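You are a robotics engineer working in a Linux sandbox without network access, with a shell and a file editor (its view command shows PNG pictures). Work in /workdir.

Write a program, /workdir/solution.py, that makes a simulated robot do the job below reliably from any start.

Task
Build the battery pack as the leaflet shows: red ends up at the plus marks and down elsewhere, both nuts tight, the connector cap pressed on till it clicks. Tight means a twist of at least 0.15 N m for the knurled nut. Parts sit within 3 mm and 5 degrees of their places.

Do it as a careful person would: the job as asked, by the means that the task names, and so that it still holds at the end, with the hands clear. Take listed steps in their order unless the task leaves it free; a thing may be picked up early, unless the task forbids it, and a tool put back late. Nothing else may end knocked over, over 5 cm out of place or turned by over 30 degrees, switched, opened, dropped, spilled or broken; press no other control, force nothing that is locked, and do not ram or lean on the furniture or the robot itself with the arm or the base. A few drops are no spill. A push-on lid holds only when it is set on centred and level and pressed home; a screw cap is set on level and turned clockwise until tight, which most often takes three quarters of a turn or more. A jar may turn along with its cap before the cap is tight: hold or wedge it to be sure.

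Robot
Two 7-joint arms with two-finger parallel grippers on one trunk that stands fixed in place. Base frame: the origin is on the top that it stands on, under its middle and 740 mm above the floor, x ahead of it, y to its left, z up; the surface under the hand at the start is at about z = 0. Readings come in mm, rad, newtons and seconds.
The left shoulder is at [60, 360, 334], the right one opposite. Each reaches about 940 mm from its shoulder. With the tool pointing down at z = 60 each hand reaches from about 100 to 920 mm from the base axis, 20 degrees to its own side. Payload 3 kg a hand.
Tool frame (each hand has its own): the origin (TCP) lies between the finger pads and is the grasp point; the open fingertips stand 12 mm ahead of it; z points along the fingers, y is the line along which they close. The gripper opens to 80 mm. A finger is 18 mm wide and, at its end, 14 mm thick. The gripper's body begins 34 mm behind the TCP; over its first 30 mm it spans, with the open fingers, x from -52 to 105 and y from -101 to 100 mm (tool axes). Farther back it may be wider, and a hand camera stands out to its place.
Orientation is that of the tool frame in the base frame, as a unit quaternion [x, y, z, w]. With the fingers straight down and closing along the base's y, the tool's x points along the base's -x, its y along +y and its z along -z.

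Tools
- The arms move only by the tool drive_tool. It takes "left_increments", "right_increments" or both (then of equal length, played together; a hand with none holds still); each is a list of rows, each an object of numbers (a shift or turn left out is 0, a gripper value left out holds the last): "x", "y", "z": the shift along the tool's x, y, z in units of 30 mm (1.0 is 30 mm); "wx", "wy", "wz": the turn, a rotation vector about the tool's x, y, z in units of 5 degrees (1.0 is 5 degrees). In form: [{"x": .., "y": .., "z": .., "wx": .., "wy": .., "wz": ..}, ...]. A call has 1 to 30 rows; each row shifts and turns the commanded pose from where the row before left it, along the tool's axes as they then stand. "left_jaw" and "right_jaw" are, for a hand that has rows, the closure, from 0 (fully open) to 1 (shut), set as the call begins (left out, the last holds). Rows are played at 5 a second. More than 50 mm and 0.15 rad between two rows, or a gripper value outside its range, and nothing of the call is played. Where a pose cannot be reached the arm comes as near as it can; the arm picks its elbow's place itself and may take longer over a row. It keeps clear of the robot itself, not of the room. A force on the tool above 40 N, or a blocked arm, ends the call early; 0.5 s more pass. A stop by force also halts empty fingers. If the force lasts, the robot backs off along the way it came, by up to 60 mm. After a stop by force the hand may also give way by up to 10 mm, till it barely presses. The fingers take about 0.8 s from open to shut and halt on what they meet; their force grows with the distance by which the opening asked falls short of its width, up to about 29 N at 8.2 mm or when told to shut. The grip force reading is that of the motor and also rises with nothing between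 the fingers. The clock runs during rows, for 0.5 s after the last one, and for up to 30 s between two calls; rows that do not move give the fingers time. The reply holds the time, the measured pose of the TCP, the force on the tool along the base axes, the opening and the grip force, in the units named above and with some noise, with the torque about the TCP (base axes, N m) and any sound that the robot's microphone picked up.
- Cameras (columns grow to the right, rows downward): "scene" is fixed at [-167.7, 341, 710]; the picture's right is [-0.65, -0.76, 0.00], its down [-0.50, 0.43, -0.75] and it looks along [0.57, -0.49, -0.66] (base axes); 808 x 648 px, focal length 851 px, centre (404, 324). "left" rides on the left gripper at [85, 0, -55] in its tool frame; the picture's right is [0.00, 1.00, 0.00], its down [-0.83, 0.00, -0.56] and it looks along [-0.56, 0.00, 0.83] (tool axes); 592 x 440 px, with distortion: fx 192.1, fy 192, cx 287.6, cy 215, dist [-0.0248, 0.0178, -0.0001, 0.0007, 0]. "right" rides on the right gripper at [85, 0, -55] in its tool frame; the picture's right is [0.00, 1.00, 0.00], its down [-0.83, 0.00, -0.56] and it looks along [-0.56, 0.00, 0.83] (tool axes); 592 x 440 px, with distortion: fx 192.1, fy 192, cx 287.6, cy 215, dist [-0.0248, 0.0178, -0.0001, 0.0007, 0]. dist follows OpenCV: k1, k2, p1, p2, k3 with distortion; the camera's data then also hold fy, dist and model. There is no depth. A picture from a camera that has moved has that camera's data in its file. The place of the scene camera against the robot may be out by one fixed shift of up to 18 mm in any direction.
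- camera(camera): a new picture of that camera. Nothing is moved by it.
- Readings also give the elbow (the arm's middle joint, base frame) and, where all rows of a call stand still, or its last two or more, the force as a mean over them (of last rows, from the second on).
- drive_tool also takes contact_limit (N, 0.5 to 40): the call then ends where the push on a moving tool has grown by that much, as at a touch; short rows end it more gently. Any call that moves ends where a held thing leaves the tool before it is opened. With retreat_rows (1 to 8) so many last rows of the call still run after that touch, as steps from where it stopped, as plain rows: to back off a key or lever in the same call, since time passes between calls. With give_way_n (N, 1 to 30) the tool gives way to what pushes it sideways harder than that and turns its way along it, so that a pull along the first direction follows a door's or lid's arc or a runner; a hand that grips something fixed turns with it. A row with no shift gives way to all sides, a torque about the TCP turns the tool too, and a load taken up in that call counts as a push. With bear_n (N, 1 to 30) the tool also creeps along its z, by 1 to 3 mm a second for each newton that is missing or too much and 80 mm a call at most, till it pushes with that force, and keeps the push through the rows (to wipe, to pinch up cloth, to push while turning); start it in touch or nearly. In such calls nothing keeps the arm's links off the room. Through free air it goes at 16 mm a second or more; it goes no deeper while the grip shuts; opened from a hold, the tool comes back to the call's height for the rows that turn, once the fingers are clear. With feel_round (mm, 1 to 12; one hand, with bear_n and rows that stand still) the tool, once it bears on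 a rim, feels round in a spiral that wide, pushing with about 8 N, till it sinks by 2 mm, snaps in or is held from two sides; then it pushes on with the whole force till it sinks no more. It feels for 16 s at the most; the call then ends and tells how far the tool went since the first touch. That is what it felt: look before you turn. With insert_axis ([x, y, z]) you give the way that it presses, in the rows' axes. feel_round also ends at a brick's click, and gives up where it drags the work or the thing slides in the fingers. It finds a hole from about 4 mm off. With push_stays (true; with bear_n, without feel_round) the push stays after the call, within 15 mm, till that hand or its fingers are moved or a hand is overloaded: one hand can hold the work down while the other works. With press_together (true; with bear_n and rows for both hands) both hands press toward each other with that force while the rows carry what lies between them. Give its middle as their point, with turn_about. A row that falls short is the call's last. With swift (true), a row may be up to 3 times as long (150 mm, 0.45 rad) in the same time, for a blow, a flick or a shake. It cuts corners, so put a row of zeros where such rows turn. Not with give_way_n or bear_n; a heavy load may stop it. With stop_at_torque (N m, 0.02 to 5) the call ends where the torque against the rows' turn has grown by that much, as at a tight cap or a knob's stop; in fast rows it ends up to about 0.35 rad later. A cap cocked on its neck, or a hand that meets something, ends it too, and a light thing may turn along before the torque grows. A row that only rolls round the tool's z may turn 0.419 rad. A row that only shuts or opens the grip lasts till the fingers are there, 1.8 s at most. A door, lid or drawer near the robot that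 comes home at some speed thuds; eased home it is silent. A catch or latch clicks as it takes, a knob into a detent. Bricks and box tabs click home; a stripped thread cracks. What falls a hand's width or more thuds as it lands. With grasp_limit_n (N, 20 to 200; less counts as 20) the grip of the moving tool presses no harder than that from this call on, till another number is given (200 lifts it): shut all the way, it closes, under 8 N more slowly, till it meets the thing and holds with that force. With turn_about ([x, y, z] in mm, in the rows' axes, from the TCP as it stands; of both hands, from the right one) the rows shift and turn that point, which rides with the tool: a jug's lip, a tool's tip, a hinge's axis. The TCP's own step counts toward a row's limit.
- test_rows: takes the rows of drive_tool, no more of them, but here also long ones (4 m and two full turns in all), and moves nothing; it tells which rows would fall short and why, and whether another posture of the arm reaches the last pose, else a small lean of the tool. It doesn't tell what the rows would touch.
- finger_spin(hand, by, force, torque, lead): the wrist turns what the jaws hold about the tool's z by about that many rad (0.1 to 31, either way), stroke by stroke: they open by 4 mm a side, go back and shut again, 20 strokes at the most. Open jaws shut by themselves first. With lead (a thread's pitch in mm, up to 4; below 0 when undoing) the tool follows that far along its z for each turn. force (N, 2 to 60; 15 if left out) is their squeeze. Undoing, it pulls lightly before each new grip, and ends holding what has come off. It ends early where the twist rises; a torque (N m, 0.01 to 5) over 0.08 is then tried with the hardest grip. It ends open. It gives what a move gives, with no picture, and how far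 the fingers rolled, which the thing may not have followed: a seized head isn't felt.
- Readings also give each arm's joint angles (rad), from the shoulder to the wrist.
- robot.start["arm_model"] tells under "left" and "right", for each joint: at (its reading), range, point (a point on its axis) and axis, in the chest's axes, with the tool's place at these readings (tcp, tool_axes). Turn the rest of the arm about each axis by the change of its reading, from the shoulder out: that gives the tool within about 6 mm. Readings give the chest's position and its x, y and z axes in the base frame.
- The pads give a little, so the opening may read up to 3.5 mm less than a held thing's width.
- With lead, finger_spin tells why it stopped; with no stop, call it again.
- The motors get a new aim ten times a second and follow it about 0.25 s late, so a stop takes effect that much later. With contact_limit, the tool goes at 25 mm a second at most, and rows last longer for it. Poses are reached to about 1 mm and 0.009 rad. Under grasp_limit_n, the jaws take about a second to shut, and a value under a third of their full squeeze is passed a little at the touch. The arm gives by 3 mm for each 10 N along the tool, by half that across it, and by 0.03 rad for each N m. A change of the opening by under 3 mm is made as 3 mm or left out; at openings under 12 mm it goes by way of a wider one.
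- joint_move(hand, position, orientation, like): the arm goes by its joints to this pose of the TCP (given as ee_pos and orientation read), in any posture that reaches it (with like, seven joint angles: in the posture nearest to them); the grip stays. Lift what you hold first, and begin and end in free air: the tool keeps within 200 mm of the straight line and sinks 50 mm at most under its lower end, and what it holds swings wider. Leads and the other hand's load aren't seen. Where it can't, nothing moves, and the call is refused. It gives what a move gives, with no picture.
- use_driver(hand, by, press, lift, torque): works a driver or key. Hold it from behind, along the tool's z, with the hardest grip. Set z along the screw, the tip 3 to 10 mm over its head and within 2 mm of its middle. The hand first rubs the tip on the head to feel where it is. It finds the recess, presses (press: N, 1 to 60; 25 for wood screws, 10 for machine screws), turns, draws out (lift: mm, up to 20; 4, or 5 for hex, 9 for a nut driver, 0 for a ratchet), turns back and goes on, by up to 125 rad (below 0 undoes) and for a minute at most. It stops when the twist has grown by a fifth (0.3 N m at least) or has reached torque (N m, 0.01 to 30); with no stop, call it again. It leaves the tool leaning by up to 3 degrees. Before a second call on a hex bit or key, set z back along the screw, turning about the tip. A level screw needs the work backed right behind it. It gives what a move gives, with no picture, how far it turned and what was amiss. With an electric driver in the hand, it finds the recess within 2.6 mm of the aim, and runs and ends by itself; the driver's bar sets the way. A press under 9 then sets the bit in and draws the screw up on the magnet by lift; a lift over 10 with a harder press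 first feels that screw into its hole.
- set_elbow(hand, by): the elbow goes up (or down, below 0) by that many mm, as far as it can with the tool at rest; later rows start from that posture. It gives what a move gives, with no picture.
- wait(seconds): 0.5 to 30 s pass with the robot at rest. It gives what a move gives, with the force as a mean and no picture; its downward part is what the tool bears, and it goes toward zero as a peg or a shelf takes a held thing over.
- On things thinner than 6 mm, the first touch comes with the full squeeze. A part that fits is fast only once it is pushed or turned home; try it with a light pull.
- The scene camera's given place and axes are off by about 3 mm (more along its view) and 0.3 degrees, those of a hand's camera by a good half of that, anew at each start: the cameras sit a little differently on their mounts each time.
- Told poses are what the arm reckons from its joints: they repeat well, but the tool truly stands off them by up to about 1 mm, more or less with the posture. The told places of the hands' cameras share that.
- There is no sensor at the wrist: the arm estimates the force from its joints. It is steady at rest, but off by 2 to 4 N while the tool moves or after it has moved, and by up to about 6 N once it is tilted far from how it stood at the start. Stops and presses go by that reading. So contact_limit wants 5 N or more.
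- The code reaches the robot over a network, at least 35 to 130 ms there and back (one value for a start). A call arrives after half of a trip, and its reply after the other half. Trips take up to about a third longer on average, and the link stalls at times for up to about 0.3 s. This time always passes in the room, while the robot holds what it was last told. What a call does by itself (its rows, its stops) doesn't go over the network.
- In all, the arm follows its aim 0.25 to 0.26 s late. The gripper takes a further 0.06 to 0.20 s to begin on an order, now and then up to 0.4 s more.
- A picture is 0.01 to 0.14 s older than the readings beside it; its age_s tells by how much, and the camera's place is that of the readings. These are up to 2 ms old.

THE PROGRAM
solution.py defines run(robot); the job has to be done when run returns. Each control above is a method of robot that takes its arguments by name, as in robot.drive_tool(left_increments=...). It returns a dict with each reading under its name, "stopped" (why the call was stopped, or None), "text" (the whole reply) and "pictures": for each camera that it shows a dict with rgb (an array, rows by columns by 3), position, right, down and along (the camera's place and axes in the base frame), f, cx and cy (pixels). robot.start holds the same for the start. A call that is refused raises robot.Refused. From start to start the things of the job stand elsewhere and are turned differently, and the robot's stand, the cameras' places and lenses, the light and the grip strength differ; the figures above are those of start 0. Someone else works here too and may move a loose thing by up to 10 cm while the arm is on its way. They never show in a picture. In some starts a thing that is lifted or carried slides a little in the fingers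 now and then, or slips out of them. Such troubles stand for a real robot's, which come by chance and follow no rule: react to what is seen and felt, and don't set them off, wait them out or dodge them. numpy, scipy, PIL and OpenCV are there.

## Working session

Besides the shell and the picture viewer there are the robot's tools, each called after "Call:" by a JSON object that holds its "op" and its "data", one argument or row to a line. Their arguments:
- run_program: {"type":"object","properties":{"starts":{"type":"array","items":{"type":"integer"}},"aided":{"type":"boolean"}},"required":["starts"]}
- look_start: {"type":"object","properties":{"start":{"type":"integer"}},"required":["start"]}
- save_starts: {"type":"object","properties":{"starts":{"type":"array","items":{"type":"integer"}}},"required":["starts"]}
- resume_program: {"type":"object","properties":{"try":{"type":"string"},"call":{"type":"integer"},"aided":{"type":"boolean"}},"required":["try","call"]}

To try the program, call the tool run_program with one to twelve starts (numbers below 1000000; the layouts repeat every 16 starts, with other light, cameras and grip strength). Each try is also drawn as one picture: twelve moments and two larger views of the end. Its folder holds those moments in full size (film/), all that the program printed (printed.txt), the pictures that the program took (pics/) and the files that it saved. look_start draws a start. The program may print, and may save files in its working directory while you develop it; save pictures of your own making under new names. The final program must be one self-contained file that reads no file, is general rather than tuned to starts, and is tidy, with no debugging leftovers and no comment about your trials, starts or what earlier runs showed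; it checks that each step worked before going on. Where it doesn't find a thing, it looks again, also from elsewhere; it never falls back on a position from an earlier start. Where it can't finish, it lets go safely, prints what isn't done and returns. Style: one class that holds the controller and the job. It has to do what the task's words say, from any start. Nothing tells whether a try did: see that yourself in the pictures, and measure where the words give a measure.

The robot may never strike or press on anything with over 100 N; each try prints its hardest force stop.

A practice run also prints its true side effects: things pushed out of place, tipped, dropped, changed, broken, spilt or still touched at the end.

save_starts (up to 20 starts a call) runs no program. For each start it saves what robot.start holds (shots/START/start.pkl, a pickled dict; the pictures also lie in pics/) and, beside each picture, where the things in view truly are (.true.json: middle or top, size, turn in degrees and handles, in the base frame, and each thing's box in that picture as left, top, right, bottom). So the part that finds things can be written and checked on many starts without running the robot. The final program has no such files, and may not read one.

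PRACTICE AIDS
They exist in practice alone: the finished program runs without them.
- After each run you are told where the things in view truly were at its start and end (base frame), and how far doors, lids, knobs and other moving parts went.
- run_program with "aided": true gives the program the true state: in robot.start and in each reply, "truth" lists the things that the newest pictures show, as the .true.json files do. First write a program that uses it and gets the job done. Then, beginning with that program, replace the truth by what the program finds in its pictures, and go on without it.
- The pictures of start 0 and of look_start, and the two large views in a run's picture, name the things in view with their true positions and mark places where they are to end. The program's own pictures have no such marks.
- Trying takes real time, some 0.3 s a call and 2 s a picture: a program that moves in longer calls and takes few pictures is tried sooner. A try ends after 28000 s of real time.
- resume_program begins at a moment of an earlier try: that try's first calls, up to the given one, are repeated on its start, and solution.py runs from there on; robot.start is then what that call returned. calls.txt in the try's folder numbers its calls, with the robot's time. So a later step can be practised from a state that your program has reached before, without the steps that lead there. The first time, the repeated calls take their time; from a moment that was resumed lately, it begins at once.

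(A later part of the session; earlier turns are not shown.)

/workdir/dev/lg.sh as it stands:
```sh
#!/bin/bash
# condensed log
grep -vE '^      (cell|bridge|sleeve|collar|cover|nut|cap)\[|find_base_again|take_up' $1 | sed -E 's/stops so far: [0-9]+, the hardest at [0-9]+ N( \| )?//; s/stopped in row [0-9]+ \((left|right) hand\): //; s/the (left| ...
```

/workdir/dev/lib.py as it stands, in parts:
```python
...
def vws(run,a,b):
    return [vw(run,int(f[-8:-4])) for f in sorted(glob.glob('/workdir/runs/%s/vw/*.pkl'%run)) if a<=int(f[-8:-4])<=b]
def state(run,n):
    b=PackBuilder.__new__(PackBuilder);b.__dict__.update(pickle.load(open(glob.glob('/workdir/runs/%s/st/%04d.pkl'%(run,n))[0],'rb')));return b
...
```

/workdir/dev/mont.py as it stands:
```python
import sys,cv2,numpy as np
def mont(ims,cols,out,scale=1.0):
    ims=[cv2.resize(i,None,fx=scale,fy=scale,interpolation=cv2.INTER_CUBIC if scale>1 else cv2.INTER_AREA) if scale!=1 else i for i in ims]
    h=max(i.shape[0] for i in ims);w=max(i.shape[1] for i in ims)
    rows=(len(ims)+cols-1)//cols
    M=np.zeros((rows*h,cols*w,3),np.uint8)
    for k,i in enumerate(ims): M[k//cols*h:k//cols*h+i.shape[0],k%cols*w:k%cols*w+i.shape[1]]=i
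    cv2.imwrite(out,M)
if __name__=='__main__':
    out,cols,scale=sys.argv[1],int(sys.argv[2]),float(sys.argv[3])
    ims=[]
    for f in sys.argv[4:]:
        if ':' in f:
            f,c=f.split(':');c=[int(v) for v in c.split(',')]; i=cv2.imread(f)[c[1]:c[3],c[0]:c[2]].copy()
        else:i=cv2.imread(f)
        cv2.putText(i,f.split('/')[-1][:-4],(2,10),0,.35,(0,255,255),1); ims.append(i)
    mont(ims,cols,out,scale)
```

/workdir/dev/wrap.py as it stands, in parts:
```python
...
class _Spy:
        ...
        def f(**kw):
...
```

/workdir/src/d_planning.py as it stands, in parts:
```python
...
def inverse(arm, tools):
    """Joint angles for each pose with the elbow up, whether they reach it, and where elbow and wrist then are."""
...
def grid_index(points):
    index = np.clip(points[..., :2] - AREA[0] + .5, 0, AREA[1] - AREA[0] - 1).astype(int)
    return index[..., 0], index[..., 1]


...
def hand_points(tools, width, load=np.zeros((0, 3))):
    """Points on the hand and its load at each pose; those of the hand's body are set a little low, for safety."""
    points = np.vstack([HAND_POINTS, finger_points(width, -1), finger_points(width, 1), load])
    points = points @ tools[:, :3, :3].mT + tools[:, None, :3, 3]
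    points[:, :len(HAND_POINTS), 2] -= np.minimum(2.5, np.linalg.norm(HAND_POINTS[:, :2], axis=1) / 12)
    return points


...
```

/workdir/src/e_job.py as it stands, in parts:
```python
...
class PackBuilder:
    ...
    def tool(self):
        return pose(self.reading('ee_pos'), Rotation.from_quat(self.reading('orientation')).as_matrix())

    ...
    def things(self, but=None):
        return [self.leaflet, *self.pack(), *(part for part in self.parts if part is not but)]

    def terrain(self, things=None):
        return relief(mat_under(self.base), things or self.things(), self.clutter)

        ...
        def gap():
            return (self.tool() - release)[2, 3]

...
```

Call:
{"op": "run_program", "data": {
  "starts": [1,3,4,5,9,11,14,8],
  "aided": true
}}

```text
start 1: the program ran to its end; ended at 1723 s after 666 calls; force stops 1, the hardest at 40 N; side effects: none; picture: runs/027_start1/film.png
truly, at the start (base frame, mm): lithium cell middle [362.0, 178.0, 47.0], turned -90.0 degrees; lithium cell middle [376.0, 225.0, 33.0], turned 179.0 degrees; lithium cell middle [480.0, 83.0, 33.0], turned 41.0 degrees; lithium cell middle [424.0, 132.0, 47.0], turned 120.0 degrees; lithium cell middle [362.0, 86.0, 47.0], turned -170.0 degrees; lithium cell middle [424.0, 86.0, 47.0], turned -100.0 degrees; lithium cell middle [438.0, -2.0, 47.0], turned 46.0 degrees; lithium cell middle [397.0, 49.0, 47.0], turned 177.0 degrees; rod sleeve middle [241.0, 155.0, 29.0], turned -34.0 degrees; contact bridge middle [199.0, -16.0, 18.0], turned -33.0 degrees; rod sleeve middle [315.0, 207.0, 29.0], turned -126.0 degrees; contact bridge middle [247.0, -322.0, 22.0], turned -164.0 degrees; cell collar middle [430.0, -268.0, 24.0], turned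 -90.0 degrees; pack cover middle [344.0, -272.0, 25.0], turned -90.0 degrees; knurled nut middle [284.0, 60.0, 21.0], turned -38.0 degrees; knurled nut middle [283.0, -15.0, 21.0], turned -54.0 degrees
truly, at the end (base frame, mm): contact bridge middle [340.0, -92.0, 92.0], turned -1.0 degrees; contact bridge middle [340.0, -47.0, 92.0], turned 179.0 degrees; cell collar middle [340.0, -70.0, 80.0], turned -91.0 degrees; pack cover middle [340.0, -70.0, 93.0], turned -91.0 degrees; knurled nut middle [340.0, -10.0, 103.0], turned -100.0 degrees; knurled nut middle [339.0, -130.0, 103.0], turned -105.0 degrees; connector cap middle [339.0, -158.0, 39.0], turned -90.0 degrees; orange crew t-shirt middle [98.0, -650.0, 30.0], its own corners (two of the hem, then the upper outer ends) [[21.0, -629.0, 2.0], [87.0, -679.0, 5.0], [86.0, -736.0, 1.0], [43.0, -561.0, 1.0]], the middle of its top edge [197.0, -675.0, 9.0], 18% lying open; battery kit leaflet middle [613.0, -80.0, 133.0], turned -92.0 degrees; cell holder middle [340.0, -84.0, 60.0], turned -91.0 degrees; folded orange t-shirt middle [90.0, -1073.0, 31.0], turned -89.0 degrees; battery kit board middle [340.0, -70.0, 13.0], turned -90.0 degrees; folded orange t-shirt middle [98.0, -1068.0, 10.0], turned -91.0 degrees
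t=1723 / the nut has not become tight / The pack is built.

start 3: the program ran to its end; ended at 1198 s after 639 calls; force stops 0; side effects: none; picture: runs/027_start3/film.png
truly, at the start (base frame, mm): lithium cell middle [362.0, 178.0, 47.0], turned -90.0 degrees; lithium cell middle [242.0, 135.0, 47.0], turned -154.0 degrees; lithium cell middle [423.0, -155.0, 47.0], turned 75.0 degrees; lithium cell middle [424.0, 132.0, 47.0], turned 120.0 degrees; lithium cell middle [362.0, 86.0, 47.0], turned -170.0 degrees; lithium cell middle [424.0, 86.0, 47.0], turned -100.0 degrees; lithium cell middle [454.0, -105.0, 47.0], turned -4.0 degrees; lithium cell middle [436.0, -6.0, 47.0], turned -149.0 degrees; rod sleeve middle [232.0, 57.0, 29.0], turned -116.0 degrees; contact bridge middle [267.0, -51.0, 22.0], turned 143.0 degrees; rod sleeve middle [220.0, -198.0, 29.0], turned -142.0 degrees; contact bridge middle [218.0, -357.0, 19.0], turned 152.0 degrees; cell collar middle [430.0, -268.0, 24.0], turned -90.0 degrees; pack cover middle [344.0, -272.0, 25.0], turned -90.0 degrees; knurled nut middle [276.0, 26.0, 21.0], turned 96.0 degrees; knurled nut middle [195.0, -24.0, 7.0], turned 16.0 degrees
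truly, at the end (base frame, mm): lithium cell middle [328.0, -104.0, 52.0], turned -90.0 degrees; lithium cell middle [329.0, -35.0, 52.0], turned 106.0 degrees; lithium cell middle [329.0, -58.0, 52.0], turned -85.0 degrees; lithium cell middle [328.0, -81.0, 52.0], turned -74.0 degrees; contact bridge middle [340.0, -93.0, 92.0], turned 0.0 degrees; contact bridge middle [340.0, -47.0, 92.0], turned 180.0 degrees; cell collar middle [340.0, -70.0, 80.0], turned -90.0 degrees; pack cover middle [340.0, -70.0, 93.0], turned -90.0 degrees; knurled nut middle [340.0, -10.0, 103.0], turned 69.0 degrees; knurled nut middle [340.0, -130.0, 103.0], turned -58.0 degrees; connector cap middle [339.0, -158.0, 40.0], turned -90.0 degrees; orange crew t-shirt middle [98.0, -650.0, 30.0], its own corners (two of the hem, then the upper outer ends) [[21.0, -629.0, 2.0], [87.0, -679.0, 5.0], [86.0, -736.0, 1.0], [43.0, -561.0, 1.0]], the middle of its top edge [197.0, -675.0, 9.0], 18% lying open; battery kit leaflet middle [620.0, -79.0, 133.0], turned -89.0 degrees; cell holder middle [340.0, -84.0, 60.0], turned -90.0 degrees; folded orange t-shirt middle [90.0, -1073.0, 31.0], turned -89.0 degrees; battery kit board middle [340.0, -70.0, 13.0], turned -90.0 degrees
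t=1198 / the fingers have met something on the way down to the nut / The pack is built.

start 4: the program ran to its end; ended at 2177 s after 904 calls; force stops 0; side effects: none; picture: runs/027_start4/film.png
truly, at the start (base frame, mm): lithium cell middle [362.0, 128.0, 47.0], turned -90.0 degrees; lithium cell middle [321.0, 124.0, 47.0], turned 82.0 degrees; lithium cell middle [502.0, 6.0, 24.0], turned -27.0 degrees; lithium cell middle [424.0, 82.0, 47.0], turned 120.0 degrees; lithium cell middle [362.0, 36.0, 47.0], turned -170.0 degrees; lithium cell middle [424.0, 36.0, 47.0], turned -100.0 degrees; lithium cell middle [490.0, -303.0, 33.0], turned 60.0 degrees; lithium cell middle [315.0, 65.0, 47.0], turned 135.0 degrees; rod sleeve middle [190.0, -90.0, 15.0], turned 172.0 degrees; contact bridge middle [264.0, -382.0, 22.0], turned 93.0 degrees; rod sleeve middle [288.0, 30.0, 29.0], turned 8.0 degrees; contact bridge middle [474.0, -380.0, 21.0], turned 130.0 degrees; cell collar middle [411.0, -179.0, 24.0], turned -92.0 degrees; pack cover middle [344.0, -322.0, 25.0], turned -90.0 degrees; knurled nut middle [262.0, 105.0, 21.0], turned 32.0 degrees; knurled nut middle [211.0, 20.0, 21.0], turned -87.0 degrees
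truly, at the end (base frame, mm): contact bridge middle [340.0, -98.0, 92.0], turned 89.0 degrees; contact bridge middle [340.0, -144.0, 92.0], turned -90.0 degrees; cell collar middle [340.0, -121.0, 80.0], turned -90.0 degrees; pack cover middle [340.0, -121.0, 93.0], turned -90.0 degrees; knurled nut middle [339.0, -181.0, 103.0], turned -73.0 degrees; knurled nut middle [340.0, -61.0, 103.0], turned -154.0 degrees; connector cap middle [339.0, -209.0, 39.0], turned -90.0 degrees; orange crew t-shirt middle [98.0, -700.0, 30.0], its own corners (two of the hem, then the upper outer ends) [[21.0, -679.0, 2.0], [87.0, -729.0, 5.0], [86.0, -786.0, 1.0], [43.0, -611.0, 1.0]], the middle of its top edge [197.0, -725.0, 9.0], 18% lying open; battery kit leaflet middle [615.0, -120.0, 133.0], turned -90.0 degrees; cell holder middle [339.0, -135.0, 60.0], turned -90.0 degrees; battery kit board middle [340.0, -120.0, 13.0], turned -90.0 degrees; folded orange t-shirt middle [90.0, -1123.0, 31.0], turned -89.0 degrees; folded orange t-shirt middle [98.0, -1118.0, 10.0], turned -91.0 degrees
t=2177 / the cell has slipped out of the fingers / the cell has slipped out of the fingers / the nut has not become tight / The pack is built.

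start 5: the program ran to its end; ended at 1289 s after 677 calls; force stops 1, the hardest at 40 N; side effects: none; picture: runs/027_start5/film.png
truly, at the start (base frame, mm): lithium cell middle [362.0, 178.0, 47.0], turned -90.0 degrees; lithium cell middle [371.0, 227.0, 33.0], turned 124.0 degrees; lithium cell middle [306.0, 54.0, 47.0], turned -55.0 degrees; lithium cell middle [424.0, 132.0, 47.0], turned 120.0 degrees; lithium cell middle [362.0, 86.0, 47.0], turned -170.0 degrees; lithium cell middle [424.0, 86.0, 47.0], turned -100.0 degrees; lithium cell middle [459.0, -137.0, 47.0], turned 118.0 degrees; lithium cell middle [433.0, -33.0, 47.0], turned -48.0 degrees; rod sleeve middle [222.0, 27.0, 29.0], turned 30.0 degrees; contact bridge middle [223.0, -205.0, 22.0], turned -154.0 degrees; rod sleeve middle [200.0, -135.0, 15.0], turned -53.0 degrees; contact bridge middle [194.0, -301.0, 15.0], turned -90.0 degrees; cell collar middle [430.0, -268.0, 24.0], turned -90.0 degrees; pack cover middle [344.0, -272.0, 25.0], turned -90.0 degrees; knurled nut middle [223.0, 91.0, 21.0], turned 14.0 degrees; knurled nut middle [216.0, -16.0, 21.0], turned 116.0 degrees
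truly, at the end (base frame, mm): lithium cell middle [329.0, -82.0, 52.0], turned 66.0 degrees; lithium cell middle [329.0, -58.0, 52.0], turned 125.0 degrees; lithium cell middle [329.0, -35.0, 52.0], turned -48.0 degrees; contact bridge middle [341.0, -47.0, 92.0], turned 180.0 degrees; contact bridge middle [340.0, -93.0, 92.0], turned 0.0 degrees; cell collar middle [340.0, -70.0, 80.0], turned -90.0 degrees; pack cover middle [340.0, -70.0, 93.0], turned -91.0 degrees; knurled nut middle [340.0, -10.0, 103.0], turned -12.0 degrees; knurled nut middle [340.0, -130.0, 103.0], turned 8.0 degrees; connector cap middle [340.0, -158.0, 39.0], turned 91.0 degrees; battery kit leaflet middle [593.0, -56.0, 133.0], turned -93.0 degrees; orange crew t-shirt middle [98.0, -650.0, 30.0], its own corners (two of the hem, then the upper outer ends) [[21.0, -629.0, 2.0], [87.0, -679.0, 5.0], [86.0, -736.0, 1.0], [43.0, -561.0, 1.0]], the middle of its top edge [197.0, -675.0, 9.0], 18% lying open; cell holder middle [340.0, -84.0, 60.0], turned -90.0 degrees; folded orange t-shirt middle [90.0, -1073.0, 31.0], turned -89.0 degrees; battery kit board middle [340.0, -70.0, 13.0], turned -90.0 degrees; folded orange t-shirt middle [98.0, -1068.0, 10.0], turned -91.0 degrees
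t=1288 / The pack is built.

start 9: the program ran to its end; ended at 1767 s after 895 calls; force stops 0; side effects: none; picture: runs/027_start9/film.png
truly, at the start (base frame, mm): lithium cell middle [362.0, 178.0, 47.0], turned -90.0 degrees; lithium cell middle [219.0, 31.0, 47.0], turned 10.0 degrees; lithium cell middle [458.0, -33.0, 47.0], turned 86.0 degrees; lithium cell middle [424.0, 132.0, 47.0], turned 120.0 degrees; lithium cell middle [362.0, 86.0, 47.0], turned -170.0 degrees; lithium cell middle [424.0, 86.0, 47.0], turned -100.0 degrees; lithium cell middle [492.0, 1.0, 33.0], turned -75.0 degrees; lithium cell middle [495.0, -137.0, 33.0], turned 15.0 degrees; rod sleeve middle [227.0, 222.0, 15.0], turned -37.0 degrees; contact bridge middle [200.0, -207.0, 18.0], turned 119.0 degrees; rod sleeve middle [433.0, 238.0, 15.0], turned -98.0 degrees; contact bridge middle [221.0, -316.0, 22.0], turned -173.0 degrees; cell collar middle [430.0, -268.0, 24.0], turned -90.0 degrees; pack cover middle [344.0, -272.0, 25.0], turned -90.0 degrees; knurled nut middle [181.0, 100.0, 7.0], turned 105.0 degrees; knurled nut middle [275.0, -17.0, 21.0], turned 148.0 degrees
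truly, at the end (base frame, mm): contact bridge middle [340.0, -93.0, 92.0], turned 89.0 degrees; contact bridge middle [340.0, -47.0, 92.0], turned 179.0 degrees; cell collar middle [340.0, -70.0, 80.0], turned -91.0 degrees; pack cover middle [339.0, -69.0, 93.0], turned -90.0 degrees; knurled nut middle [339.0, -129.0, 103.0], turned 60.0 degrees; knurled nut middle [340.0, -9.0, 103.0], turned 101.0 degrees; connector cap middle [339.0, -157.0, 39.0], turned -90.0 degrees; orange crew t-shirt middle [99.0, -650.0, 30.0], its own corners (two of the hem, then the upper outer ends) [[21.0, -629.0, 2.0], [87.0, -679.0, 5.0], [86.0, -736.0, 1.0], [43.0, -561.0, 1.0]], the middle of its top edge [197.0, -675.0, 9.0], 18% lying open; battery kit leaflet middle [615.0, -70.0, 133.0], turned -90.0 degrees; cell holder middle [340.0, -84.0, 60.0], turned -90.0 degrees; folded orange t-shirt middle [90.0, -1073.0, 31.0], turned -89.0 degrees; battery kit board middle [340.0, -70.0, 13.0], turned -90.0 degrees; folded orange t-shirt middle [99.0, -1068.0, 10.0], turned -91.0 degrees
t=1766 / the left arm fell short: None / the fingers have met something on the way down to the nut / the fingers have met something on the way down to the nut / no way is found for the nut / The pack is built.

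start 11: the program ran to its end; ended at 1262 s after 680 calls; force stops 0; side effects: none; picture: runs/027_start11/film.png
truly, at the start (base frame, mm): lithium cell middle [312.0, 228.0, 47.0], turned -90.0 degrees; lithium cell middle [188.0, 241.0, 47.0], turned -12.0 degrees; lithium cell middle [414.0, 49.0, 47.0], turned -4.0 degrees; lithium cell middle [374.0, 182.0, 47.0], turned 120.0 degrees; lithium cell middle [312.0, 136.0, 47.0], turned -170.0 degrees; lithium cell middle [374.0, 136.0, 47.0], turned -100.0 degrees; lithium cell middle [388.0, -11.0, 47.0], turned 140.0 degrees; lithium cell middle [415.0, -94.0, 47.0], turned -53.0 degrees; rod sleeve middle [196.0, 200.0, 29.0], turned -47.0 degrees; contact bridge middle [175.0, -180.0, 22.0], turned -149.0 degrees; rod sleeve middle [143.0, 5.0, 15.0], turned 64.0 degrees; contact bridge middle [224.0, -263.0, 22.0], turned 88.0 degrees; cell collar middle [380.0, -218.0, 24.0], turned -90.0 degrees; pack cover middle [294.0, -222.0, 25.0], turned -90.0 degrees; knurled nut middle [168.0, 72.0, 21.0], turned -123.0 degrees; knurled nut middle [212.0, -4.0, 21.0], turned 26.0 degrees
truly, at the end (base frame, mm): contact bridge middle [289.0, -43.0, 92.0], turned 179.0 degrees; contact bridge middle [290.0, 3.0, 92.0], turned 89.0 degrees; cell collar middle [290.0, -20.0, 80.0], turned -91.0 degrees; pack cover middle [290.0, -19.0, 93.0], turned -91.0 degrees; knurled nut middle [290.0, 41.0, 103.0], turned -119.0 degrees; knurled nut middle [290.0, -79.0, 103.0], turned -55.0 degrees; connector cap middle [290.0, -107.0, 39.0], turned -90.0 degrees; battery kit leaflet middle [559.0, 17.0, 133.0], turned -88.0 degrees; cell holder middle [290.0, -34.0, 60.0], turned -90.0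 degrees; folded orange t-shirt middle [40.0, -1023.0, 31.0], turned -89.0 degrees; battery kit board middle [290.0, -20.0, 13.0], turned -90.0 degrees; folded orange t-shirt middle [48.0, -1018.0, 10.0], turned -91.0 degrees; orange crew t-shirt middle [48.0, -600.0, 30.0], its own corners (two of the hem, then the upper outer ends) [[-29.0, -579.0, 2.0], [37.0, -629.0, 5.0], [36.0, -686.0, 1.0], [-7.0, -511.0, 1.0]], the middle of its top edge [147.0, -625.0, 9.0], 18% lying open
t=1262 / The pack is built.

start 14: the program ran to its end; ended at 2254 s after 1248 calls; force stops 4, the hardest at 44 N; side effects: none; picture: runs/027_start14/film.png
truly, at the start (base frame, mm): lithium cell middle [362.0, 178.0, 47.0], turned -90.0 degrees; lithium cell middle [288.0, 7.0, 47.0], turned -98.0 degrees; lithium cell middle [483.0, 16.0, 33.0], turned 75.0 degrees; lithium cell middle [424.0, 132.0, 47.0], turned 120.0 degrees; lithium cell middle [362.0, 86.0, 47.0], turned -170.0 degrees; lithium cell middle [424.0, 86.0, 47.0], turned -100.0 degrees; lithium cell middle [457.0, -37.0, 47.0], turned -153.0 degrees; lithium cell middle [406.0, -97.0, 47.0], turned -54.0 degrees; rod sleeve middle [221.0, 222.0, 15.0], turned -54.0 degrees; contact bridge middle [225.0, -164.0, 22.0], turned 107.0 degrees; rod sleeve middle [399.0, 227.0, 15.0], turned -101.0 degrees; contact bridge middle [196.0, -295.0, 17.0], turned -129.0 degrees; cell collar middle [422.0, -290.0, 24.0], turned 78.0 degrees; pack cover middle [344.0, -272.0, 25.0], turned -90.0 degrees; knurled nut middle [238.0, 130.0, 21.0], turned -136.0 degrees; knurled nut middle [255.0, 82.0, 21.0], turned -11.0 degrees
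truly, at the end (base frame, mm): lithium cell middle [351.0, -251.0, 58.0], turned 23.0 degrees; lithium cell middle [373.0, -259.0, 58.0], turned 120.0 degrees; lithium cell middle [365.0, -281.0, 53.0], turned -41.0 degrees; lithium cell middle [344.0, -272.0, 54.0], turned 12.0 degrees; lithium cell middle [387.0, -288.0, 53.0], turned 85.0 degrees; lithium cell middle [395.0, -267.0, 58.0], turned 161.0 degrees; lithium cell middle [408.0, -296.0, 53.0], turned 69.0 degrees; lithium cell middle [416.0, -275.0, 58.0], turned 115.0 degrees; contact bridge middle [399.0, -289.0, 95.0], turned -20.0 degrees; rod sleeve middle [323.0, -253.0, 60.0], turned 163.0 degrees; contact bridge middle [356.0, -273.0, 95.0], turned 69.0 degrees; cell collar middle [378.0, -279.0, 84.0], turned -21.0 degrees; pack cover middle [377.0, -281.0, 96.0], turned 159.0 degrees; knurled nut middle [320.0, -263.0, 109.0], turned -36.0 degrees; knurled nut middle [433.0, -303.0, 106.0], turned -168.0 degrees; connector cap middle [260.0, -239.0, 21.0], turned -15.0 degrees
t=2253 / a bridge is no longer where it was / the fingers have met something on the way down to the bridge / the fingers have met something on the way down to the bridge / the nut has not become tight / no nut can be reached / no nut can be reached / the fingers have met something on the way down to the nut / Not fitted: nut, cap

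start 8: the program ran to its end; ended at 1497 s after 783 calls; force stops 0; side effects: none; picture: runs/027_start8/film.png
truly, at the start (base frame, mm): lithium cell middle [362.0, 178.0, 47.0], turned -90.0 degrees; lithium cell middle [217.0, 176.0, 47.0], turned -117.0 degrees; lithium cell middle [362.0, 132.0, 47.0], turned 50.0 degrees; lithium cell middle [424.0, 132.0, 47.0], turned 120.0 degrees; lithium cell middle [362.0, 86.0, 47.0], turned -170.0 degrees; lithium cell middle [424.0, 86.0, 47.0], turned -100.0 degrees; lithium cell middle [501.0, -93.0, 27.0], turned 122.0 degrees; lithium cell middle [444.0, -174.0, 47.0], turned -74.0 degrees; rod sleeve middle [199.0, 222.0, 15.0], turned -149.0 degrees; contact bridge middle [255.0, -181.0, 22.0], turned 84.0 degrees; rod sleeve middle [294.0, -113.0, 29.0], turned -88.0 degrees; contact bridge middle [238.0, -379.0, 8.0], turned -63.0 degrees; cell collar middle [430.0, -268.0, 24.0], turned -90.0 degrees; pack cover middle [344.0, -272.0, 25.0], turned -90.0 degrees; knurled nut middle [179.0, 62.0, 7.0], turned -91.0 degrees; knurled nut middle [275.0, -3.0, 21.0], turned -176.0 degrees
truly, at the end (base frame, mm): contact bridge middle [340.0, -46.0, 92.0], turned 90.0 degrees; contact bridge middle [339.0, -92.0, 92.0], turned -90.0 degrees; cell collar middle [340.0, -70.0, 80.0], turned -90.0 degrees; pack cover middle [339.0, -70.0, 93.0], turned -90.0 degrees; knurled nut middle [340.0, -130.0, 103.0], turned -89.0 degrees; knurled nut middle [340.0, -10.0, 103.0], turned -119.0 degrees; connector cap middle [339.0, -158.0, 39.0], turned -90.0 degrees; battery kit leaflet middle [607.0, -72.0, 133.0], turned -91.0 degrees; power plug middle [151.0, 704.0, 6.0], turned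 90.0 degrees; cell holder middle [340.0, -84.0, 60.0], turned -90.0 degrees; wiring chart middle [523.0, 835.0, 133.0], turned -90.0 degrees; video lead middle [37.0, 886.0, 3.0]; power plug middle [151.0, 660.0, 6.0], turned 90.0 degrees; battery kit board middle [340.0, -70.0, 13.0], turned -90.0 degrees; power lead middle [37.0, 784.0, 3.0]; data lead middle [37.0, 988.0, 2.0]
t=1497 / the cell has slipped out of the fingers / The pack is built.
```

```bash
cd /workdir; for r in runs/027_start*; do echo "== $r"; grep -h "finger \[" $r/log.txt | sed -E 's/ +/ /g; s/F \[[^]]*\] //; s/fingers rolled: //; s/\| strokes//; s/the twist at the wrist rose to the torque asked for/OK/; s/ finger \[ ?[0-9.]+ -?[0-9.]+//; s/ w [0-9.]+//' | tr '\n' ';' | cut -c1-1200; echo; done; grep -n -B4 "above 40\|force on the tool" runs/027_start{1,5,14}/log.txt | cut -c1-250
```

```text
== runs/027_start1
 111.7] 19.199 : 7; 113.8] 16.406 : 6; 113.3] 4.887 : 4 | stopped: OK; 112.3] 19.024 : 7; 108.5] 15.708 : 6; 112.9] 15.708 : 7; 113.9] 15.708 : 6; 114.9] 15.708 : 6; 113.2] 15.848 : 7; 112.1] 17.977 : 6; 113.3] 11.973 : 6; 112.7] 6.929 : 6 | stopped: OK;

== runs/027_start11
 113.3] 17.628 : 7; 110.2] 18.85 : 7; 110.5] 14.347 : 7 | stopped: OK; 111.2] 19.897 : 7; 112.5] 18.85 : 7; 112.3] 4.608 : 4 | stopped: OK;

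== runs/027_start14
 113.5] 19.199 : 7; 110.6] 15.708 : 6; 110.2] 9.233 : 7; 112.8] 16.93 : 6; 111.8] 6.37 : 8 | stopped: OK; 112.1] 15.533 : 6; 117.3] 0.0 : 0 | stopped: the grip shut on nothing; 117.2] 0.0 : 0 | stopped: the jaws are shut, and hold nothing; 117.2] 0.0 : 0 | stopped: the jaws are shut, and hold nothing; 117.2] 0.0 : 0 | stopped: the jaws are shut, and hold nothing; 117.2] 0.0 : 0 | stopped: the jaws are shut, and hold nothing;

== runs/027_start3
 112.9] 19.199 : 7; 110.9] 15.708 : 6; 110.6] 4.73 : 4 | stopped: it turns too hard, or the strokes slip, at about 0.23 N m; 113.1] 19.722 : 7; 111.2] 18.85 : 7; 114.5] 4.276 : 4 | stopped: it turns too hard, or the strokes slip, at about 0.24 N m;

== runs/027_start4
 111.9] 19.722 : 7; 109.5] 18.85 : 7; 114.4] 13.718 : 7 | stopped: OK; 113.8] 18.85 : 7; 114.6] 9.425 : 7; 111.5] 9.425 : 7; 112.7] 8.378 : 6; 110.7] 9.425 : 7; 113.8] 9.425 : 7; 114.2] 16.93 : 6; 113.3] 15.708 : 6; 114.1] 15.708 : 6; 114.2] 10.105 : 7 | stopped: OK;

== runs/027_start5
 111.2] 19.199 : 7; 110.2] 19.373 : 7; 113.6] 14.469 : 9 | stopped: OK; 111.9] 19.897 : 7; 109.8] 18.675 : 7; 112.7] 4.538 : 4 | stopped: OK;

== runs/027_start8
 111.4] 19.024 : 7; 112.7] 16.232 : 6; 111.3] 2.443 : 3 | stopped: it turns too hard, or the strokes slip, at about 0.23 N m; 111.1] 15.882 : 6; 110.5] 15.708 : 6; 110.1] 7.906 : 6 | stopped: OK;

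== runs/027_start9
 112.6] 18.675 : 7; 108.9] 16.406 : 6; 113.4] 15.533 : 6; 113.2] 11.973 : 6; 112.7] 10.612 : 8 | stopped: OK; 111.7] 20.071 : 7; 112. ] 15.708 : 6; 112.7] 9.233 : 7; 111.8] 5.323 : 4 | stopped: OK;

runs/027_start1/log.txt-187-    held bridge s0.55 d[-0.1 -0.2  0.2  0.  -0.   0. ] true-est [-0.2 -0.3  0.3]
runs/027_start1/log.txt-188-    fit_in.fit base e0.57 c0.77 s0.48 d[ 0.4  0.1  0.  -0.  -0.  -0.3]
runs/027_start1/log.txt-189-      drive_ [340.7 -47.2 115.3] F [-0.6, 1.4, 1.6] w 13.1 
runs/027_start1/log.txt-190-      drive_ [341.3 -47.6 102.9] F [-1.6, 2.9, 1.7] w 13.1 stopped in row 5 (left hand): touch
runs/027_start1/log.txt:191:      drive_ [341.3 -47.5 103.9] F [0.3, 0.8, 1.3] w 17.1 stopped in row 1 (left hand): the force on the tool passed its limit at 40 N (the readings are from after the stop)
--
runs/027_start5/log.txt-226-    held bridge s0.37 d[ 0.3  0.7  0.2  0.   0.  -0. ] true-est [-0.6 -0.6 -0.6]
runs/027_start5/log.txt-227-    fit_in.fit base e0.62 c0.84 s0.55 d[ 0.3  0.3 -0.   0.  -0.   0.3]
runs/027_start5/log.txt-228-      drive_ [337.4 -46.9 114.3] F [-0.5, 1.4, -0.7] w 13.2 
runs/027_start5/log.txt-229-      drive_ [339.9 -46.9 103. ] F [-0.1, 1.2, 0.3] w 13.2 stopped in row 5 (left hand): touch
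runs/027_start5/log.txt:230:      drive_ [340.2 -46.6 103.9] F [-0.2, 0.7, 0.5] w 21.2 stopped in row 1 (left hand): the force on the tool passed its limit at 40 N (the readings are from after the stop)
--
runs/027_start14/log.txt-521-Setback: the right hand has met something on its way down
runs/027_start14/log.txt-522-[1172 2127s cpu593 right] recover
runs/027_start14/log.txt-523-[1172 2127s cpu593 right] set_aside
runs/027_start14/log.txt-524-[1174 2128s cpu593 right] put_down [ 420.  -300.    23.7]
runs/027_start14/log.txt:525:      drive_ [ 409.3 -273.3  170.5] F [-0.8, -1.0, -1.2] w 18.7 stopped in row 3 (right hand): the force on the tool passed its limit at 40 N (the readings are from after the stop)
runs/027_start14/log.txt:526:Setback: the right arm fell short: stopped in row 3 (right hand): the force on the tool passed its limit at 40 N (the readings are from after the stop); the commanded pose is now the measured one
runs/027_start14/log.txt-527-[1176 2130s cpu593 right] recover
runs/027_start14/log.txt-528-[1176 2130s cpu593 right] set_aside
runs/027_start14/log.txt-529-[1178 2131s cpu594 right] put_down [ 420.  -300.    23.7]
runs/027_start14/log.txt:530:      drive_ [ 417.3 -283.   170.3] F [-0.6, -0.7, -2.5] w 18.7 stopped in row 3 (right hand): the force on the tool passed its limit at 44 N (the readings are from after the stop)
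runs/027_start14/log.txt:531:Setback: the right arm fell short: stopped in row 3 (right hand): the force on the tool passed its limit at 44 N (the readings are from after the stop); the commanded pose is now the measured one
runs/027_start14/log.txt-532-[1180 2133s cpu594 right] recover
runs/027_start14/log.txt-533-[1180 2133s cpu594 right] set_aside
runs/027_start14/log.txt-534-[1182 2134s cpu594 right] put_down [ 420.  -300.    23.7]
runs/027_start14/log.txt:535:      drive_ [ 419.9 -287.3  167.5] F [-2.1, 0.8, 1.9] w 18.5 stopped in row 2 (right hand): the force on the tool passed its limit at 43 N (the readings are from after the stop)
runs/027_start14/log.txt:536:Setback: the right arm fell short: stopped in row 2 (right hand): the force on the tool passed its limit at 43 N (the readings are from after the stop); the commanded pose is now the measured one
--
runs/027_start14/log.txt-553-[1230 2191s cpu652 right] survey 
runs/027_start14/log.txt-554-    find_base_again.refit base e0.16 c0.00 s0.05 d[ 0.  -2.1  0.   0.  -0.  -0.1]
runs/027_start14/log.txt-555-    find_base_again.refit base e0.21 c0.10 s0.08 d[-0.2 -2.5  0.   0.   0.   0.7]
runs/027_start14/log.txt-556-[1243 2233s cpu667 right] inspect nut[ 355.5 -311.3   44.6] up[1. 0. 0.]
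runs/027_start14/log.txt:557:      drive_ [ 356.8 -289.3  117.3] F [-0.5, 1.9, 2.6] w 79.7 stopped in row 14 (right hand): the force on the tool passed its limit at 40 N (the readings are from after the stop)
runs/027_start14/log.txt:558:Setback: the right arm fell short: stopped in row 14 (right hand): the force on the tool passed its limit at 40 N (the readings are from after the stop); the commanded pose is now the measured one
```

```bash
cd /workdir; dev/lg.sh runs/027_start14/log.txt | awk '/tighten nut/{n++} n>=1' | grep -v "finger \[" | head -60 | cut -c1-170
```

```text
[683 896s left] tighten nut[-60. 0. 62.5]
[693 1212s left] confirm nut[-60. 0. 62.5]
 confirm.fit nut e0.78 c0.92 s0.74 d[-0.3 0.1 0 0 0 0 ] true-est [-1.2 -0.8 0.1]
[696 1212s left] pick nut[238.9 130.4 21. ] up[0 0 1.] grip([238.9 130.4 28. ] 69/0 w20 o32 c0.0) 
 pick.refit nut e0.67 c0.93 s0.63 d[-0.2 -0.3 0. 0. 0. 0 ] true-est [-0.7 -0.1 0 ]
[706 1232s left] fit_in nut[60. 0. 62.5] [341.3 -129.3 107.3]
 held nut s0.60 d[0.4 0 -0.3 0 0 0. ] true-est [-1.1 -0.2 -0.6]
 fit_in.fit base e0.46 c0.86 s0.42 d[-0.7 0.7 0. 0. 0 0 ]
 drive_ [340.2 -129.3 114.2] F [-0.9, -0.1, -0.4] w 19.1 touch
[716 1250s left] tighten nut[60. 0. 62.5]
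 drive_ [341.9 -125.3 117.2] F [0.4, 0.2, -0.2] w 0.0 touch
 drive_ [342. -125.5 117.2] F [0.2, 0.2, -0.2] w 0.0 touch
 drive_ [342. -125.5 117.2] F [-0.1, 0.3, -0.1] w 0.0 touch
 drive_ [342.2 -125.6 117.2] F [0.2, 0.2, 0.3] w 0.0 touch
 drive_ [342.2 -125.7 117.2] F [0.3, -0.3, 0.1] w 0.0 touch
Setback: the nut has not become tight
[729 1346s left] recover
[729 1346s left] withdraw
[746 1373s left] examine nut[60. 0. 62.5] 0.45
 near_place nut s0.29 e0.31 d[-11.6 -1. -0.7 -0.2 -2. 0 ] true-est [-5.7 1. 6.9]
[746 1373s left] survey 
[771 1398s left] inspect nut[305.8 -68.8 88.6] up[0.9 0. 0.4]
 base [341.6 -71.4 40.3 0. 0.1 -91.9] missing {} clutter 47850
 test: left hand would fall short: row 10 (row 10: joint 4 at its end (1 is at the shoulder); short by 11.0 mm and 0.157 rad; another posture of the arm reaches the last 
 test: left hand would fall short: row 10 (row 10: joint 4 at its end (1 is at the shoulder); short by 20.0 mm and 0.122 rad; another posture of the arm reaches the last 
 test: left hand would fall short: row 12 (row 12: joint 4 at its end (1 is at the shoulder); short by 29.0 mm and 0.0 rad; another posture of the arm reaches the last po
 test: left hand would fall short: row 10 (row 10: joint 4 at its end (1 is at the shoulder); short by 14.0 mm and 0.192 rad; another posture of the arm reaches the last 
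 test: left hand would fall short: row 10 (row 10: joint 4 at its end (1 is at the shoulder); short by 20.0 mm and 0.122 rad; another posture of the arm reaches the last 
 test: left hand would fall short: row 12 (row 12: joint 4 at its end (1 is at the shoulder); short by 29.0 mm and 0.0 rad; another posture of the arm reaches the last po
 test: left hand would fall short: row 12 (row 12: joint 4 at its end (1 is at the shoulder); short by 13.0 mm and 0.192 rad; another posture of the arm reaches the last 
 test: left hand would fall short: row 12 (row 12: joint 4 at its end (1 is at the shoulder); short by 20.0 mm and 0.122 rad; another posture of the arm reaches the last 
 test: left hand would fall short: row 14 (row 14: joint 4 at its end (1 is at the shoulder); short by 29.0 mm and 0.0 rad; another posture of the arm reaches the last po
[791 1440s left] pick nut[307.5 -78.2 87. ] up[1. 0 0.2] grip([302.7 -78. 93.8] -2/-9 w20 o32 c4.0) 
 pick.refit nut e0.38 c0.94 s0.36 d[1.7 0.1 0.5 -0.4 -11.6 0.7] true-est [13.8 -51.8 21.5]
[798 1455s left] pick cap[215. -110.8 21.5] up[0. 0. 1.] grip([215. -110.8 27.3] -9/0 w21 o33 c0.0) 
 pick.refit cap e0.82 c0.81 s0.72 d[-0.6 -0.2 0. 0 0. -0.5]
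[808 1474s left] put_down [260. -240. 21.5]
 held cap s0.60 d[-0.2 0.1 -0.3 0. 0. 0. ]
 drive_ [260.1 -240. 27.1] F [0.0, 1.5, -1.4] w 19.8 touch
 put_down.refit cap e0.86 c0.75 s0.71 d[-0.2 1.3 0 0 0 0.1]
[817 1487s left] inspect cap[259.8 -238.7 21.5] up[0 0. 1.]
Setback: no nut can be reached
[823 1501s left] recover
[823 1501s left] withdraw
[840 1531s left] examine nut[60. 0. 62.5] 0.45
 near_place nut s0.32 e0.34 d[-10.8 -0.6 -0.9 -1.6 -18.3 0 ] true-est [-5.8 0.6 7.1]
[840 1531s left] survey 
[865 1556s left] inspect nut[306.4 -86.1 89.2] up[1. 0 -0.]
 base [341.5 -71.4 40.3 0. 0.1 -92.1] missing {} clutter 49991
Setback: no nut can be reached
[872 1601s left] recover
[872 1601s left] withdraw
[889 1630s left] examine nut[60. 0. 62.5] 0.45
 near_place nut s0.35 e0.37 d[-11.1 -0.4 -1.1 -1.9 -15.5 0 ] true-est [-4.9 0.5 7.3]
[889 1630s left] survey 
[914 1656s left] inspect nut[306.8 -77.7 88.7] up[0.9 0 -0.5]
 base [341.4 -71.4 40.3 0.1 0.1 -92.3] missing {} clutter 50713
[920 1695s left] withdraw
[929 1717s right] pick nut[308. -82.3 88. ] up[1. 0 0.] grip([300.8 -81.9 95.5] 178/62 w20 o34 c11.0) 
 pick.refit nut e0.32 c0.92 s0.30 d[-1. 0.4 -1.5 0.4 0.5 -1.7] true-est [16.1 -48.1 22.5]
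```

```bash
cd /workdir; for s in 3 9 14; do dev/lg.sh runs/027_start$s/log.txt | grep -B5 -E "^Setback: (the fingers have met|the left arm fell|no way)" | grep -v "^\[.*\(recover\|withdraw\|survey\)" | cut -c1-160 | head -32; echo; done; sed -n 180,196p runs/027_start1/log.txt | cut -c1-170;  sed -n 220,234p runs/027_start5/log.txt | cut -c1-170
```

```text
[539 904s left] confirm nut[-60. 0. 62.5]
 confirm.fit nut e0.68 c0.89 s0.63 d[-0.5 0.8 0 0. 0. 0. ] true-est [0.9 0.7 -0.1]
[542 904s left] pick nut[194.4 -24.3 7. ] up[0. 0 1.] grip([194.4 -24.3 14. ] -166/0 w19 o31 c0.0) 
 pick.refit nut e0.61 c0.83 s0.53 d[0.3 -0.2 0. 0 0. 0 ] true-est [0.3 0.5 0 ]
 drive_ [195.3 -24.5 26.1] F [-1.1, -1.0, 1.6] w 30.7 touch
Setback: the fingers have met something on the way down to the nut

 test: left hand would fall short: row 2 (row 2: the arm would meet the robot's body; short by 8.0 mm and 0.506 rad; another posture of the arm reaches the last
 test: left hand would fall short: row 2 (row 2: the arm would meet the robot's body; short by 106.0 mm and 0.628 rad; another posture of the arm reaches the la
 test: left hand would fall short: row 2 (row 2: the arm would meet the robot's body; short by 230.0 mm and 0.0 rad; another posture of the arm reaches the last
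 base [340. -69.8 40.2 0. 0.1 -89.9] missing {'bridge': 1} clutter 41885
Setback: the left arm fell short: None
--
[623 1143s left] confirm nut[-60. 0. 62.5]
 confirm.fit nut e0.81 c0.92 s0.77 d[-0.1 1.1 0 0 0. 0. ] true-est [-0.1 -0.3 0.2]
[626 1143s left] pick nut[180.9 100.1 7. ] up[0 0 -1.] grip([180.8 97.7 16.8] 88/-29 w20 o32 c3.8) 
 pick.refit nut e0.51 c0.93 s0.49 d[-0.5 -0.2 0 0. 0 0. ] true-est [0.6 0.1 0. ]
 drive_ [180.8 97.5 28.7] F [0.4, 2.9, 1.8] w 31.0 touch
Setback: the fingers have met something on the way down to the nut
--
 base [340.2 -69. 40.2 0. 0.1 -90.2] missing {} clutter 6395
[666 1198s left] pick nut[180.4 99.9 7. ] up[0 0 -1.] grip([180.7 97.4 17. ] -83/39 w19 o31 c3.8) 
 pick.refit nut e0.62 c0.97 s0.60 d[0.3 0.2 0 0 0 0 ] true-est [0.3 -0.1 0. ]
 drive_ [180.9 97.2 29.1] F [0.4, 3.9, 3.4] w 31.0 touch
Setback: the fingers have met something on the way down to the nut
--
 pick.refit nut e0.54 c0.96 s0.53 d[0.6 0. 0 0. 0. 0. ] true-est [-0.3 -0.1 0 ]
[715 1295s left] put_down [240. 140. 21.]
 test: left hand would fall short: row 2, 3 (row 2: the arm would meet the robot's body; short by 51.0 mm and 0.052 rad; another posture of the arm reaches the 
 test: left hand would fall short: row 3, 4 (row 3: the arm would meet the robot's body; short by 11.0 mm and 0.0 rad; another posture of the arm reaches the la
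 test: left hand would fall short: row 4, 5 (row 4: the arm would meet the robot's body; short by 10.0 mm and 0.0 rad; another posture of the arm reaches the la
Setback: no way is found for the nut

 confirm.fit bridge e0.37 c0.71 s0.30 d[-0.6 -0.4 0. 0. 0 0. ] true-est [-0.9 0.1 -0.4]
 confirm.fit bridge e0.42 c0.75 s0.35 d[-0.5 -0.4 0. 0. 0 0. ] true-est [-1. 0.1 -0.4]
[516 670s left] pick bridge[182.8 -225.4 7.5] up[0 0. 1.] grip([182.8 -225.4 19. ] -103/0 w13 o25 c0.0) 
 pick.refit bridge e0.69 c0.86 s0.62 d[0.2 -0.2 0 0. 0. -0.3] true-est [0 -0.4 0.5]
 drive_ [183.6 -224.8 26.2] F [-0.4, 0.6, 1.3] w 25.0 touch
Setback: the fingers have met something on the way down to the bridge
--
 base [341.2 -69.3 40.3 0. 0.1 -90.1] missing {} clutter 6359
 test: left hand would fall short: row 2, 3 (row 2: the arm is stretched; short by 39.0 mm and 0.698 rad; another posture of the arm reaches the last pose)
[556 710s left] pick bridge[183. -225.6 7.5] up[0 0. 1.] grip([183. -225.6 19.3] 76/15 w13 o25 c0.3) 
 pick.refit bridge e0.72 c0.92 s0.68 d[0.7 -0.1 0 0 0. 0.2] true-est [-0.7 -0.4 0.5]
 drive_ [183.9 -224.8 28. ] F [-0.2, 0.9, 1.3] w 24.7 touch
Setback: the fingers have met something on the way down to the bridge
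--
 base [341.4 -71.4 40.3 0.1 0.1 -92.3] missing {} clutter 50713
[929 1717s right] pick nut[308. -82.3 88. ] up[1. 0 0.] grip([300.8 -81.9 95.5] 178/62 w20 o34 c11.0) 
 pick.refit nut e0.32 c0.92 s0.30 d[-1. 0.4 -1.5 0.4 0.5 -1.7] true-est [16.1 -48.1 22.5]
 drive_ [299.5 -81.3 108.9] F [1.3, 0.0, 2.9] w 34.5 touch
Setback: the fingers have met something on the way down to the nut
--
[1066 1962s right] pick nut[301.3 -128.6 87.1] up[1. 0. 0.2] grip([300.5 -128.5 93.4] 9/20 w20 o34 c2.9) 
 pick.refit nut e0.38 c0.90 s0.35 d[0.3 -0.9 0.3 -2.1 -4.5 10. ] true-est [21.5 -0.4 21.7]
[1073 1971s right] pick nut[301.5 -129.6 87.3] up[1. 0. 0.2] grip([300.3 -129.7 93.6] 4/15 w20 o32 c0.8) 
 pick.refit nut e0.38 c0.91 s0.35 d[0.3 -0.2 1.1 0.6 1.3 -2.6] true-est [21.1 -0.3 20.6]
 drive_ [300.9 -130.4 109.2] F [1.5, 0.8, 3.1] w 31.5 touch
Setback: the fingers have met something on the way down to the nut

[397 613s cpu146 right] take_up left
[397 613s cpu146 right] withdraw
[406 626s cpu146 left] pick bridge[ 247.8 -322.8   21.5] up[0. 0. 1.] grip([ 247.8 -322.8   33.3] -163/-14 w13 o25 c0.3) 
      drive_ [ 248.5 -325.2   57.4] F [-0.8, 0.9, 0.6] w 25.2 
    pick.refit bridge e0.59 c0.91 s0.55 d[-0.6  0.5  0.   0.  -0.  -0.2] true-est [-0.2  0.3  0.5]
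      drive_ [ 247.1 -322.6   33.1] F [0.4, 2.0, 1.3] w 25.2 stopped in row 6 (left hand): touch
[419 646s cpu147 left] fit_in bridge[-23.   0.  52.] [340.3 -47.4  92.4]
    held bridge s0.55 d[-0.1 -0.2  0.2  0.  -0.   0. ] true-est [-0.2 -0.3  0.3]
    fit_in.fit base e0.57 c0.77 s0.48 d[ 0.4  0.1  0.  -0.  -0.  -0.3]
      drive_ [340.7 -47.2 115.3] F [-0.6, 1.4, 1.6] w 13.1 
      drive_ [341.3 -47.6 102.9] F [-1.6, 2.9, 1.7] w 13.1 stopped in row 5 (left hand): touch
      drive_ [341.3 -47.5 103.9] F [0.3, 0.8, 1.3] w 17.1 stopped in row 1 (left hand): the force on the tool passed its limit at 40 N (the readings are from after the st
[427 655s cpu147 left] confirm bridge[-23.   0.  52.]
    confirm.fit bridge e0.58 c0.85 s0.52 d[ 1.3  0.5  0.  -0.   0.   0. ] true-est [-1.2 -0.2 -0.4]
[428 655s cpu147 left] take_up left
[430 655s cpu147 left] pick bridge[199.7 -16.4  18. ] up[ 0.2 -0.3  0.9] grip([195.4 -16.4  29. ] 149/3 w13 o25 c1.2) 
[430 655s cpu147 left] inspect bridge[199.7 -16.4  18. ] up[ 0.2 -0.3  0.9]
[473 638s cpu149 right] withdraw
[482 655s cpu150 left] pick bridge[ 222.7 -204.8   21.5] up[ 0. -0.  1.] grip([ 222.7 -204.8   33.3] 25/14 w13 o25 c0.3) 
      drive_ [ 219.9 -205.1   55.8] F [0.9, 0.5, -0.3] w 25.1 
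    pick.refit bridge e0.73 c0.92 s0.69 d[ 0.5  0.3  0.   0.  -0.   0.4] true-est [-0.2 -0.5  0.5]
      drive_ [ 222.4 -204.2   33. ] F [-0.7, 1.6, 0.6] w 25.1 
[495 674s cpu150 left] fit_in bridge[-23.   0.  52.] [340.  -45.8  92.4]
    held bridge s0.37 d[ 0.3  0.7  0.2  0.   0.  -0. ] true-est [-0.6 -0.6 -0.6]
    fit_in.fit base e0.62 c0.84 s0.55 d[ 0.3  0.3 -0.   0.  -0.   0.3]
      drive_ [337.4 -46.9 114.3] F [-0.5, 1.4, -0.7] w 13.2 
      drive_ [339.9 -46.9 103. ] F [-0.1, 1.2, 0.3] w 13.2 stopped in row 5 (left hand): touch
      drive_ [340.2 -46.6 103.9] F [-0.2, 0.7, 0.5] w 21.2 stopped in row 1 (left hand): the force on the tool passed its limit at 40 N (the readings are from after the s
[507 688s cpu150 left] confirm bridge[-23.   0.  52.]
    confirm.fit bridge e0.68 c0.83 s0.60 d[-1.1  0.5  0.  -0.  -0.   0. ] true-est [ 1.1 -0.5 -0.4]
[508 688s cpu154 left] take_up left
      test: left hand would fall short: row 6, 7 (row 6: the arm would meet the robot's body; short by 46.0 mm and 0.0 rad; no clear posture reaches the last pose from he
```

```bash
cd /workdir/dev; cat > t33.py <<'E'
from lib import *
import os
for run,n,z in (('027_start3',542,26.1),('027_start9',626,28.7),('027_start9',666,29.1),('027_start14',516,26.2),('027_start14',556,28.),('026_start0',261,28.7)):
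    st=max(int(f[-8:-4]) for f in glob.glob('/workdir/runs/%s/st/*'%run) if int(f[-8:-4])<=n);s=state(run,st)
    v=vws(run,n,n+14)[1];tool=v.tool.copy();tool[2,3]=z
    T=s.terrain([t for t in s.things() if np.linalg.norm((t.pose-tool)[:2,3])>15]);P=hand_points(tool[None],v.width)[0];gap=P[:,2]-np.maximum(T.floor,T.heights)[grid_index(P)];i=np.argsort(gap)[0]
    j,ok,el,wr=inverse(s.arms[v.hand],tool[None]);a=s.arms[v.hand]
    print(run,v.hand,tool[:3,3],'gap %.1f at'%gap[i],P[i],'lim',np.minimum(j-a.low,a.high-j).min().round(2),'elbow',el[0].round(),'wrist',wr[0].round())
E
OMP_NUM_THREADS=1 python t33.py; ls ../runs/027_start3/film ../runs/027_start3/pics | head -30; grep -c . ../runs/027_start3/calls.txt; sed -n 548,556p ../runs/027_start3/calls.txt
```

```text
027_start3 left [194.2 -23.4  26.1] gap 13.3 at [178.7    3.09  13.96] lim 0.38 elbow [121. 185. 603.] wrist [165.  61. 233.]
027_start9 left [180.9  96.4  28.7] gap 13.0 at [151.41  95.23  13.72] lim 0.34 elbow [117. 205. 616.] wrist [170.  69. 252.]
027_start9 left [181.9  97.2  29.1] gap 3.9 at [211.61  97.26  18.87] lim 0.47 elbow [124. 184. 601.] wrist [182.  31. 244.]
027_start14 left [ 182.4 -225.4   26.2] gap 13.3 at [ 206.03 -240.27   14.04] lim 1.04 elbow [113. 107. 534.] wrist [ 165. -140.  234.]
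027_start14 left [ 184.5 -225.4   28. ] gap 5.4 at [ 211.82 -224.71   19.96] lim 0.08 elbow [166. 126. 535.] wrist [180. -90. 207.]
026_start0 right [ 195.8 -369.1   28.7] gap 3.2 at [ 214.4  -348.6    18.08] lim 0.08 elbow [ 205. -398.  624.] wrist [ 270. -420.  238.]
../runs/027_start3/film:
00_0s.png
01_41s.png
02_66s.png
03_126s.png
04_187s.png
05_276s.png
06_342s.png
07_477s.png
08_656s.png
09_912s.png
10_1044s.png
11_1198s.png

../runs/027_start3/pics:
000_left.json
000_left.png
000_right.json
000_right.png
000_scene.json
000_scene.png
002_left.json
002_left.png
007_right.json
007_right.png
009_right.json
009_right.png
013_right.json
013_right.png
016_right.json
639
548 913.7 s drive_tool
549 914.7 s drive_tool
550 916.1 s drive_tool
551 916.2 s test_rows
552 920.4 s drive_tool
553 922.8 s joint_move
554 924.0 s drive_tool
555 924.2 s test_rows
556 927.4 s drive_tool
```

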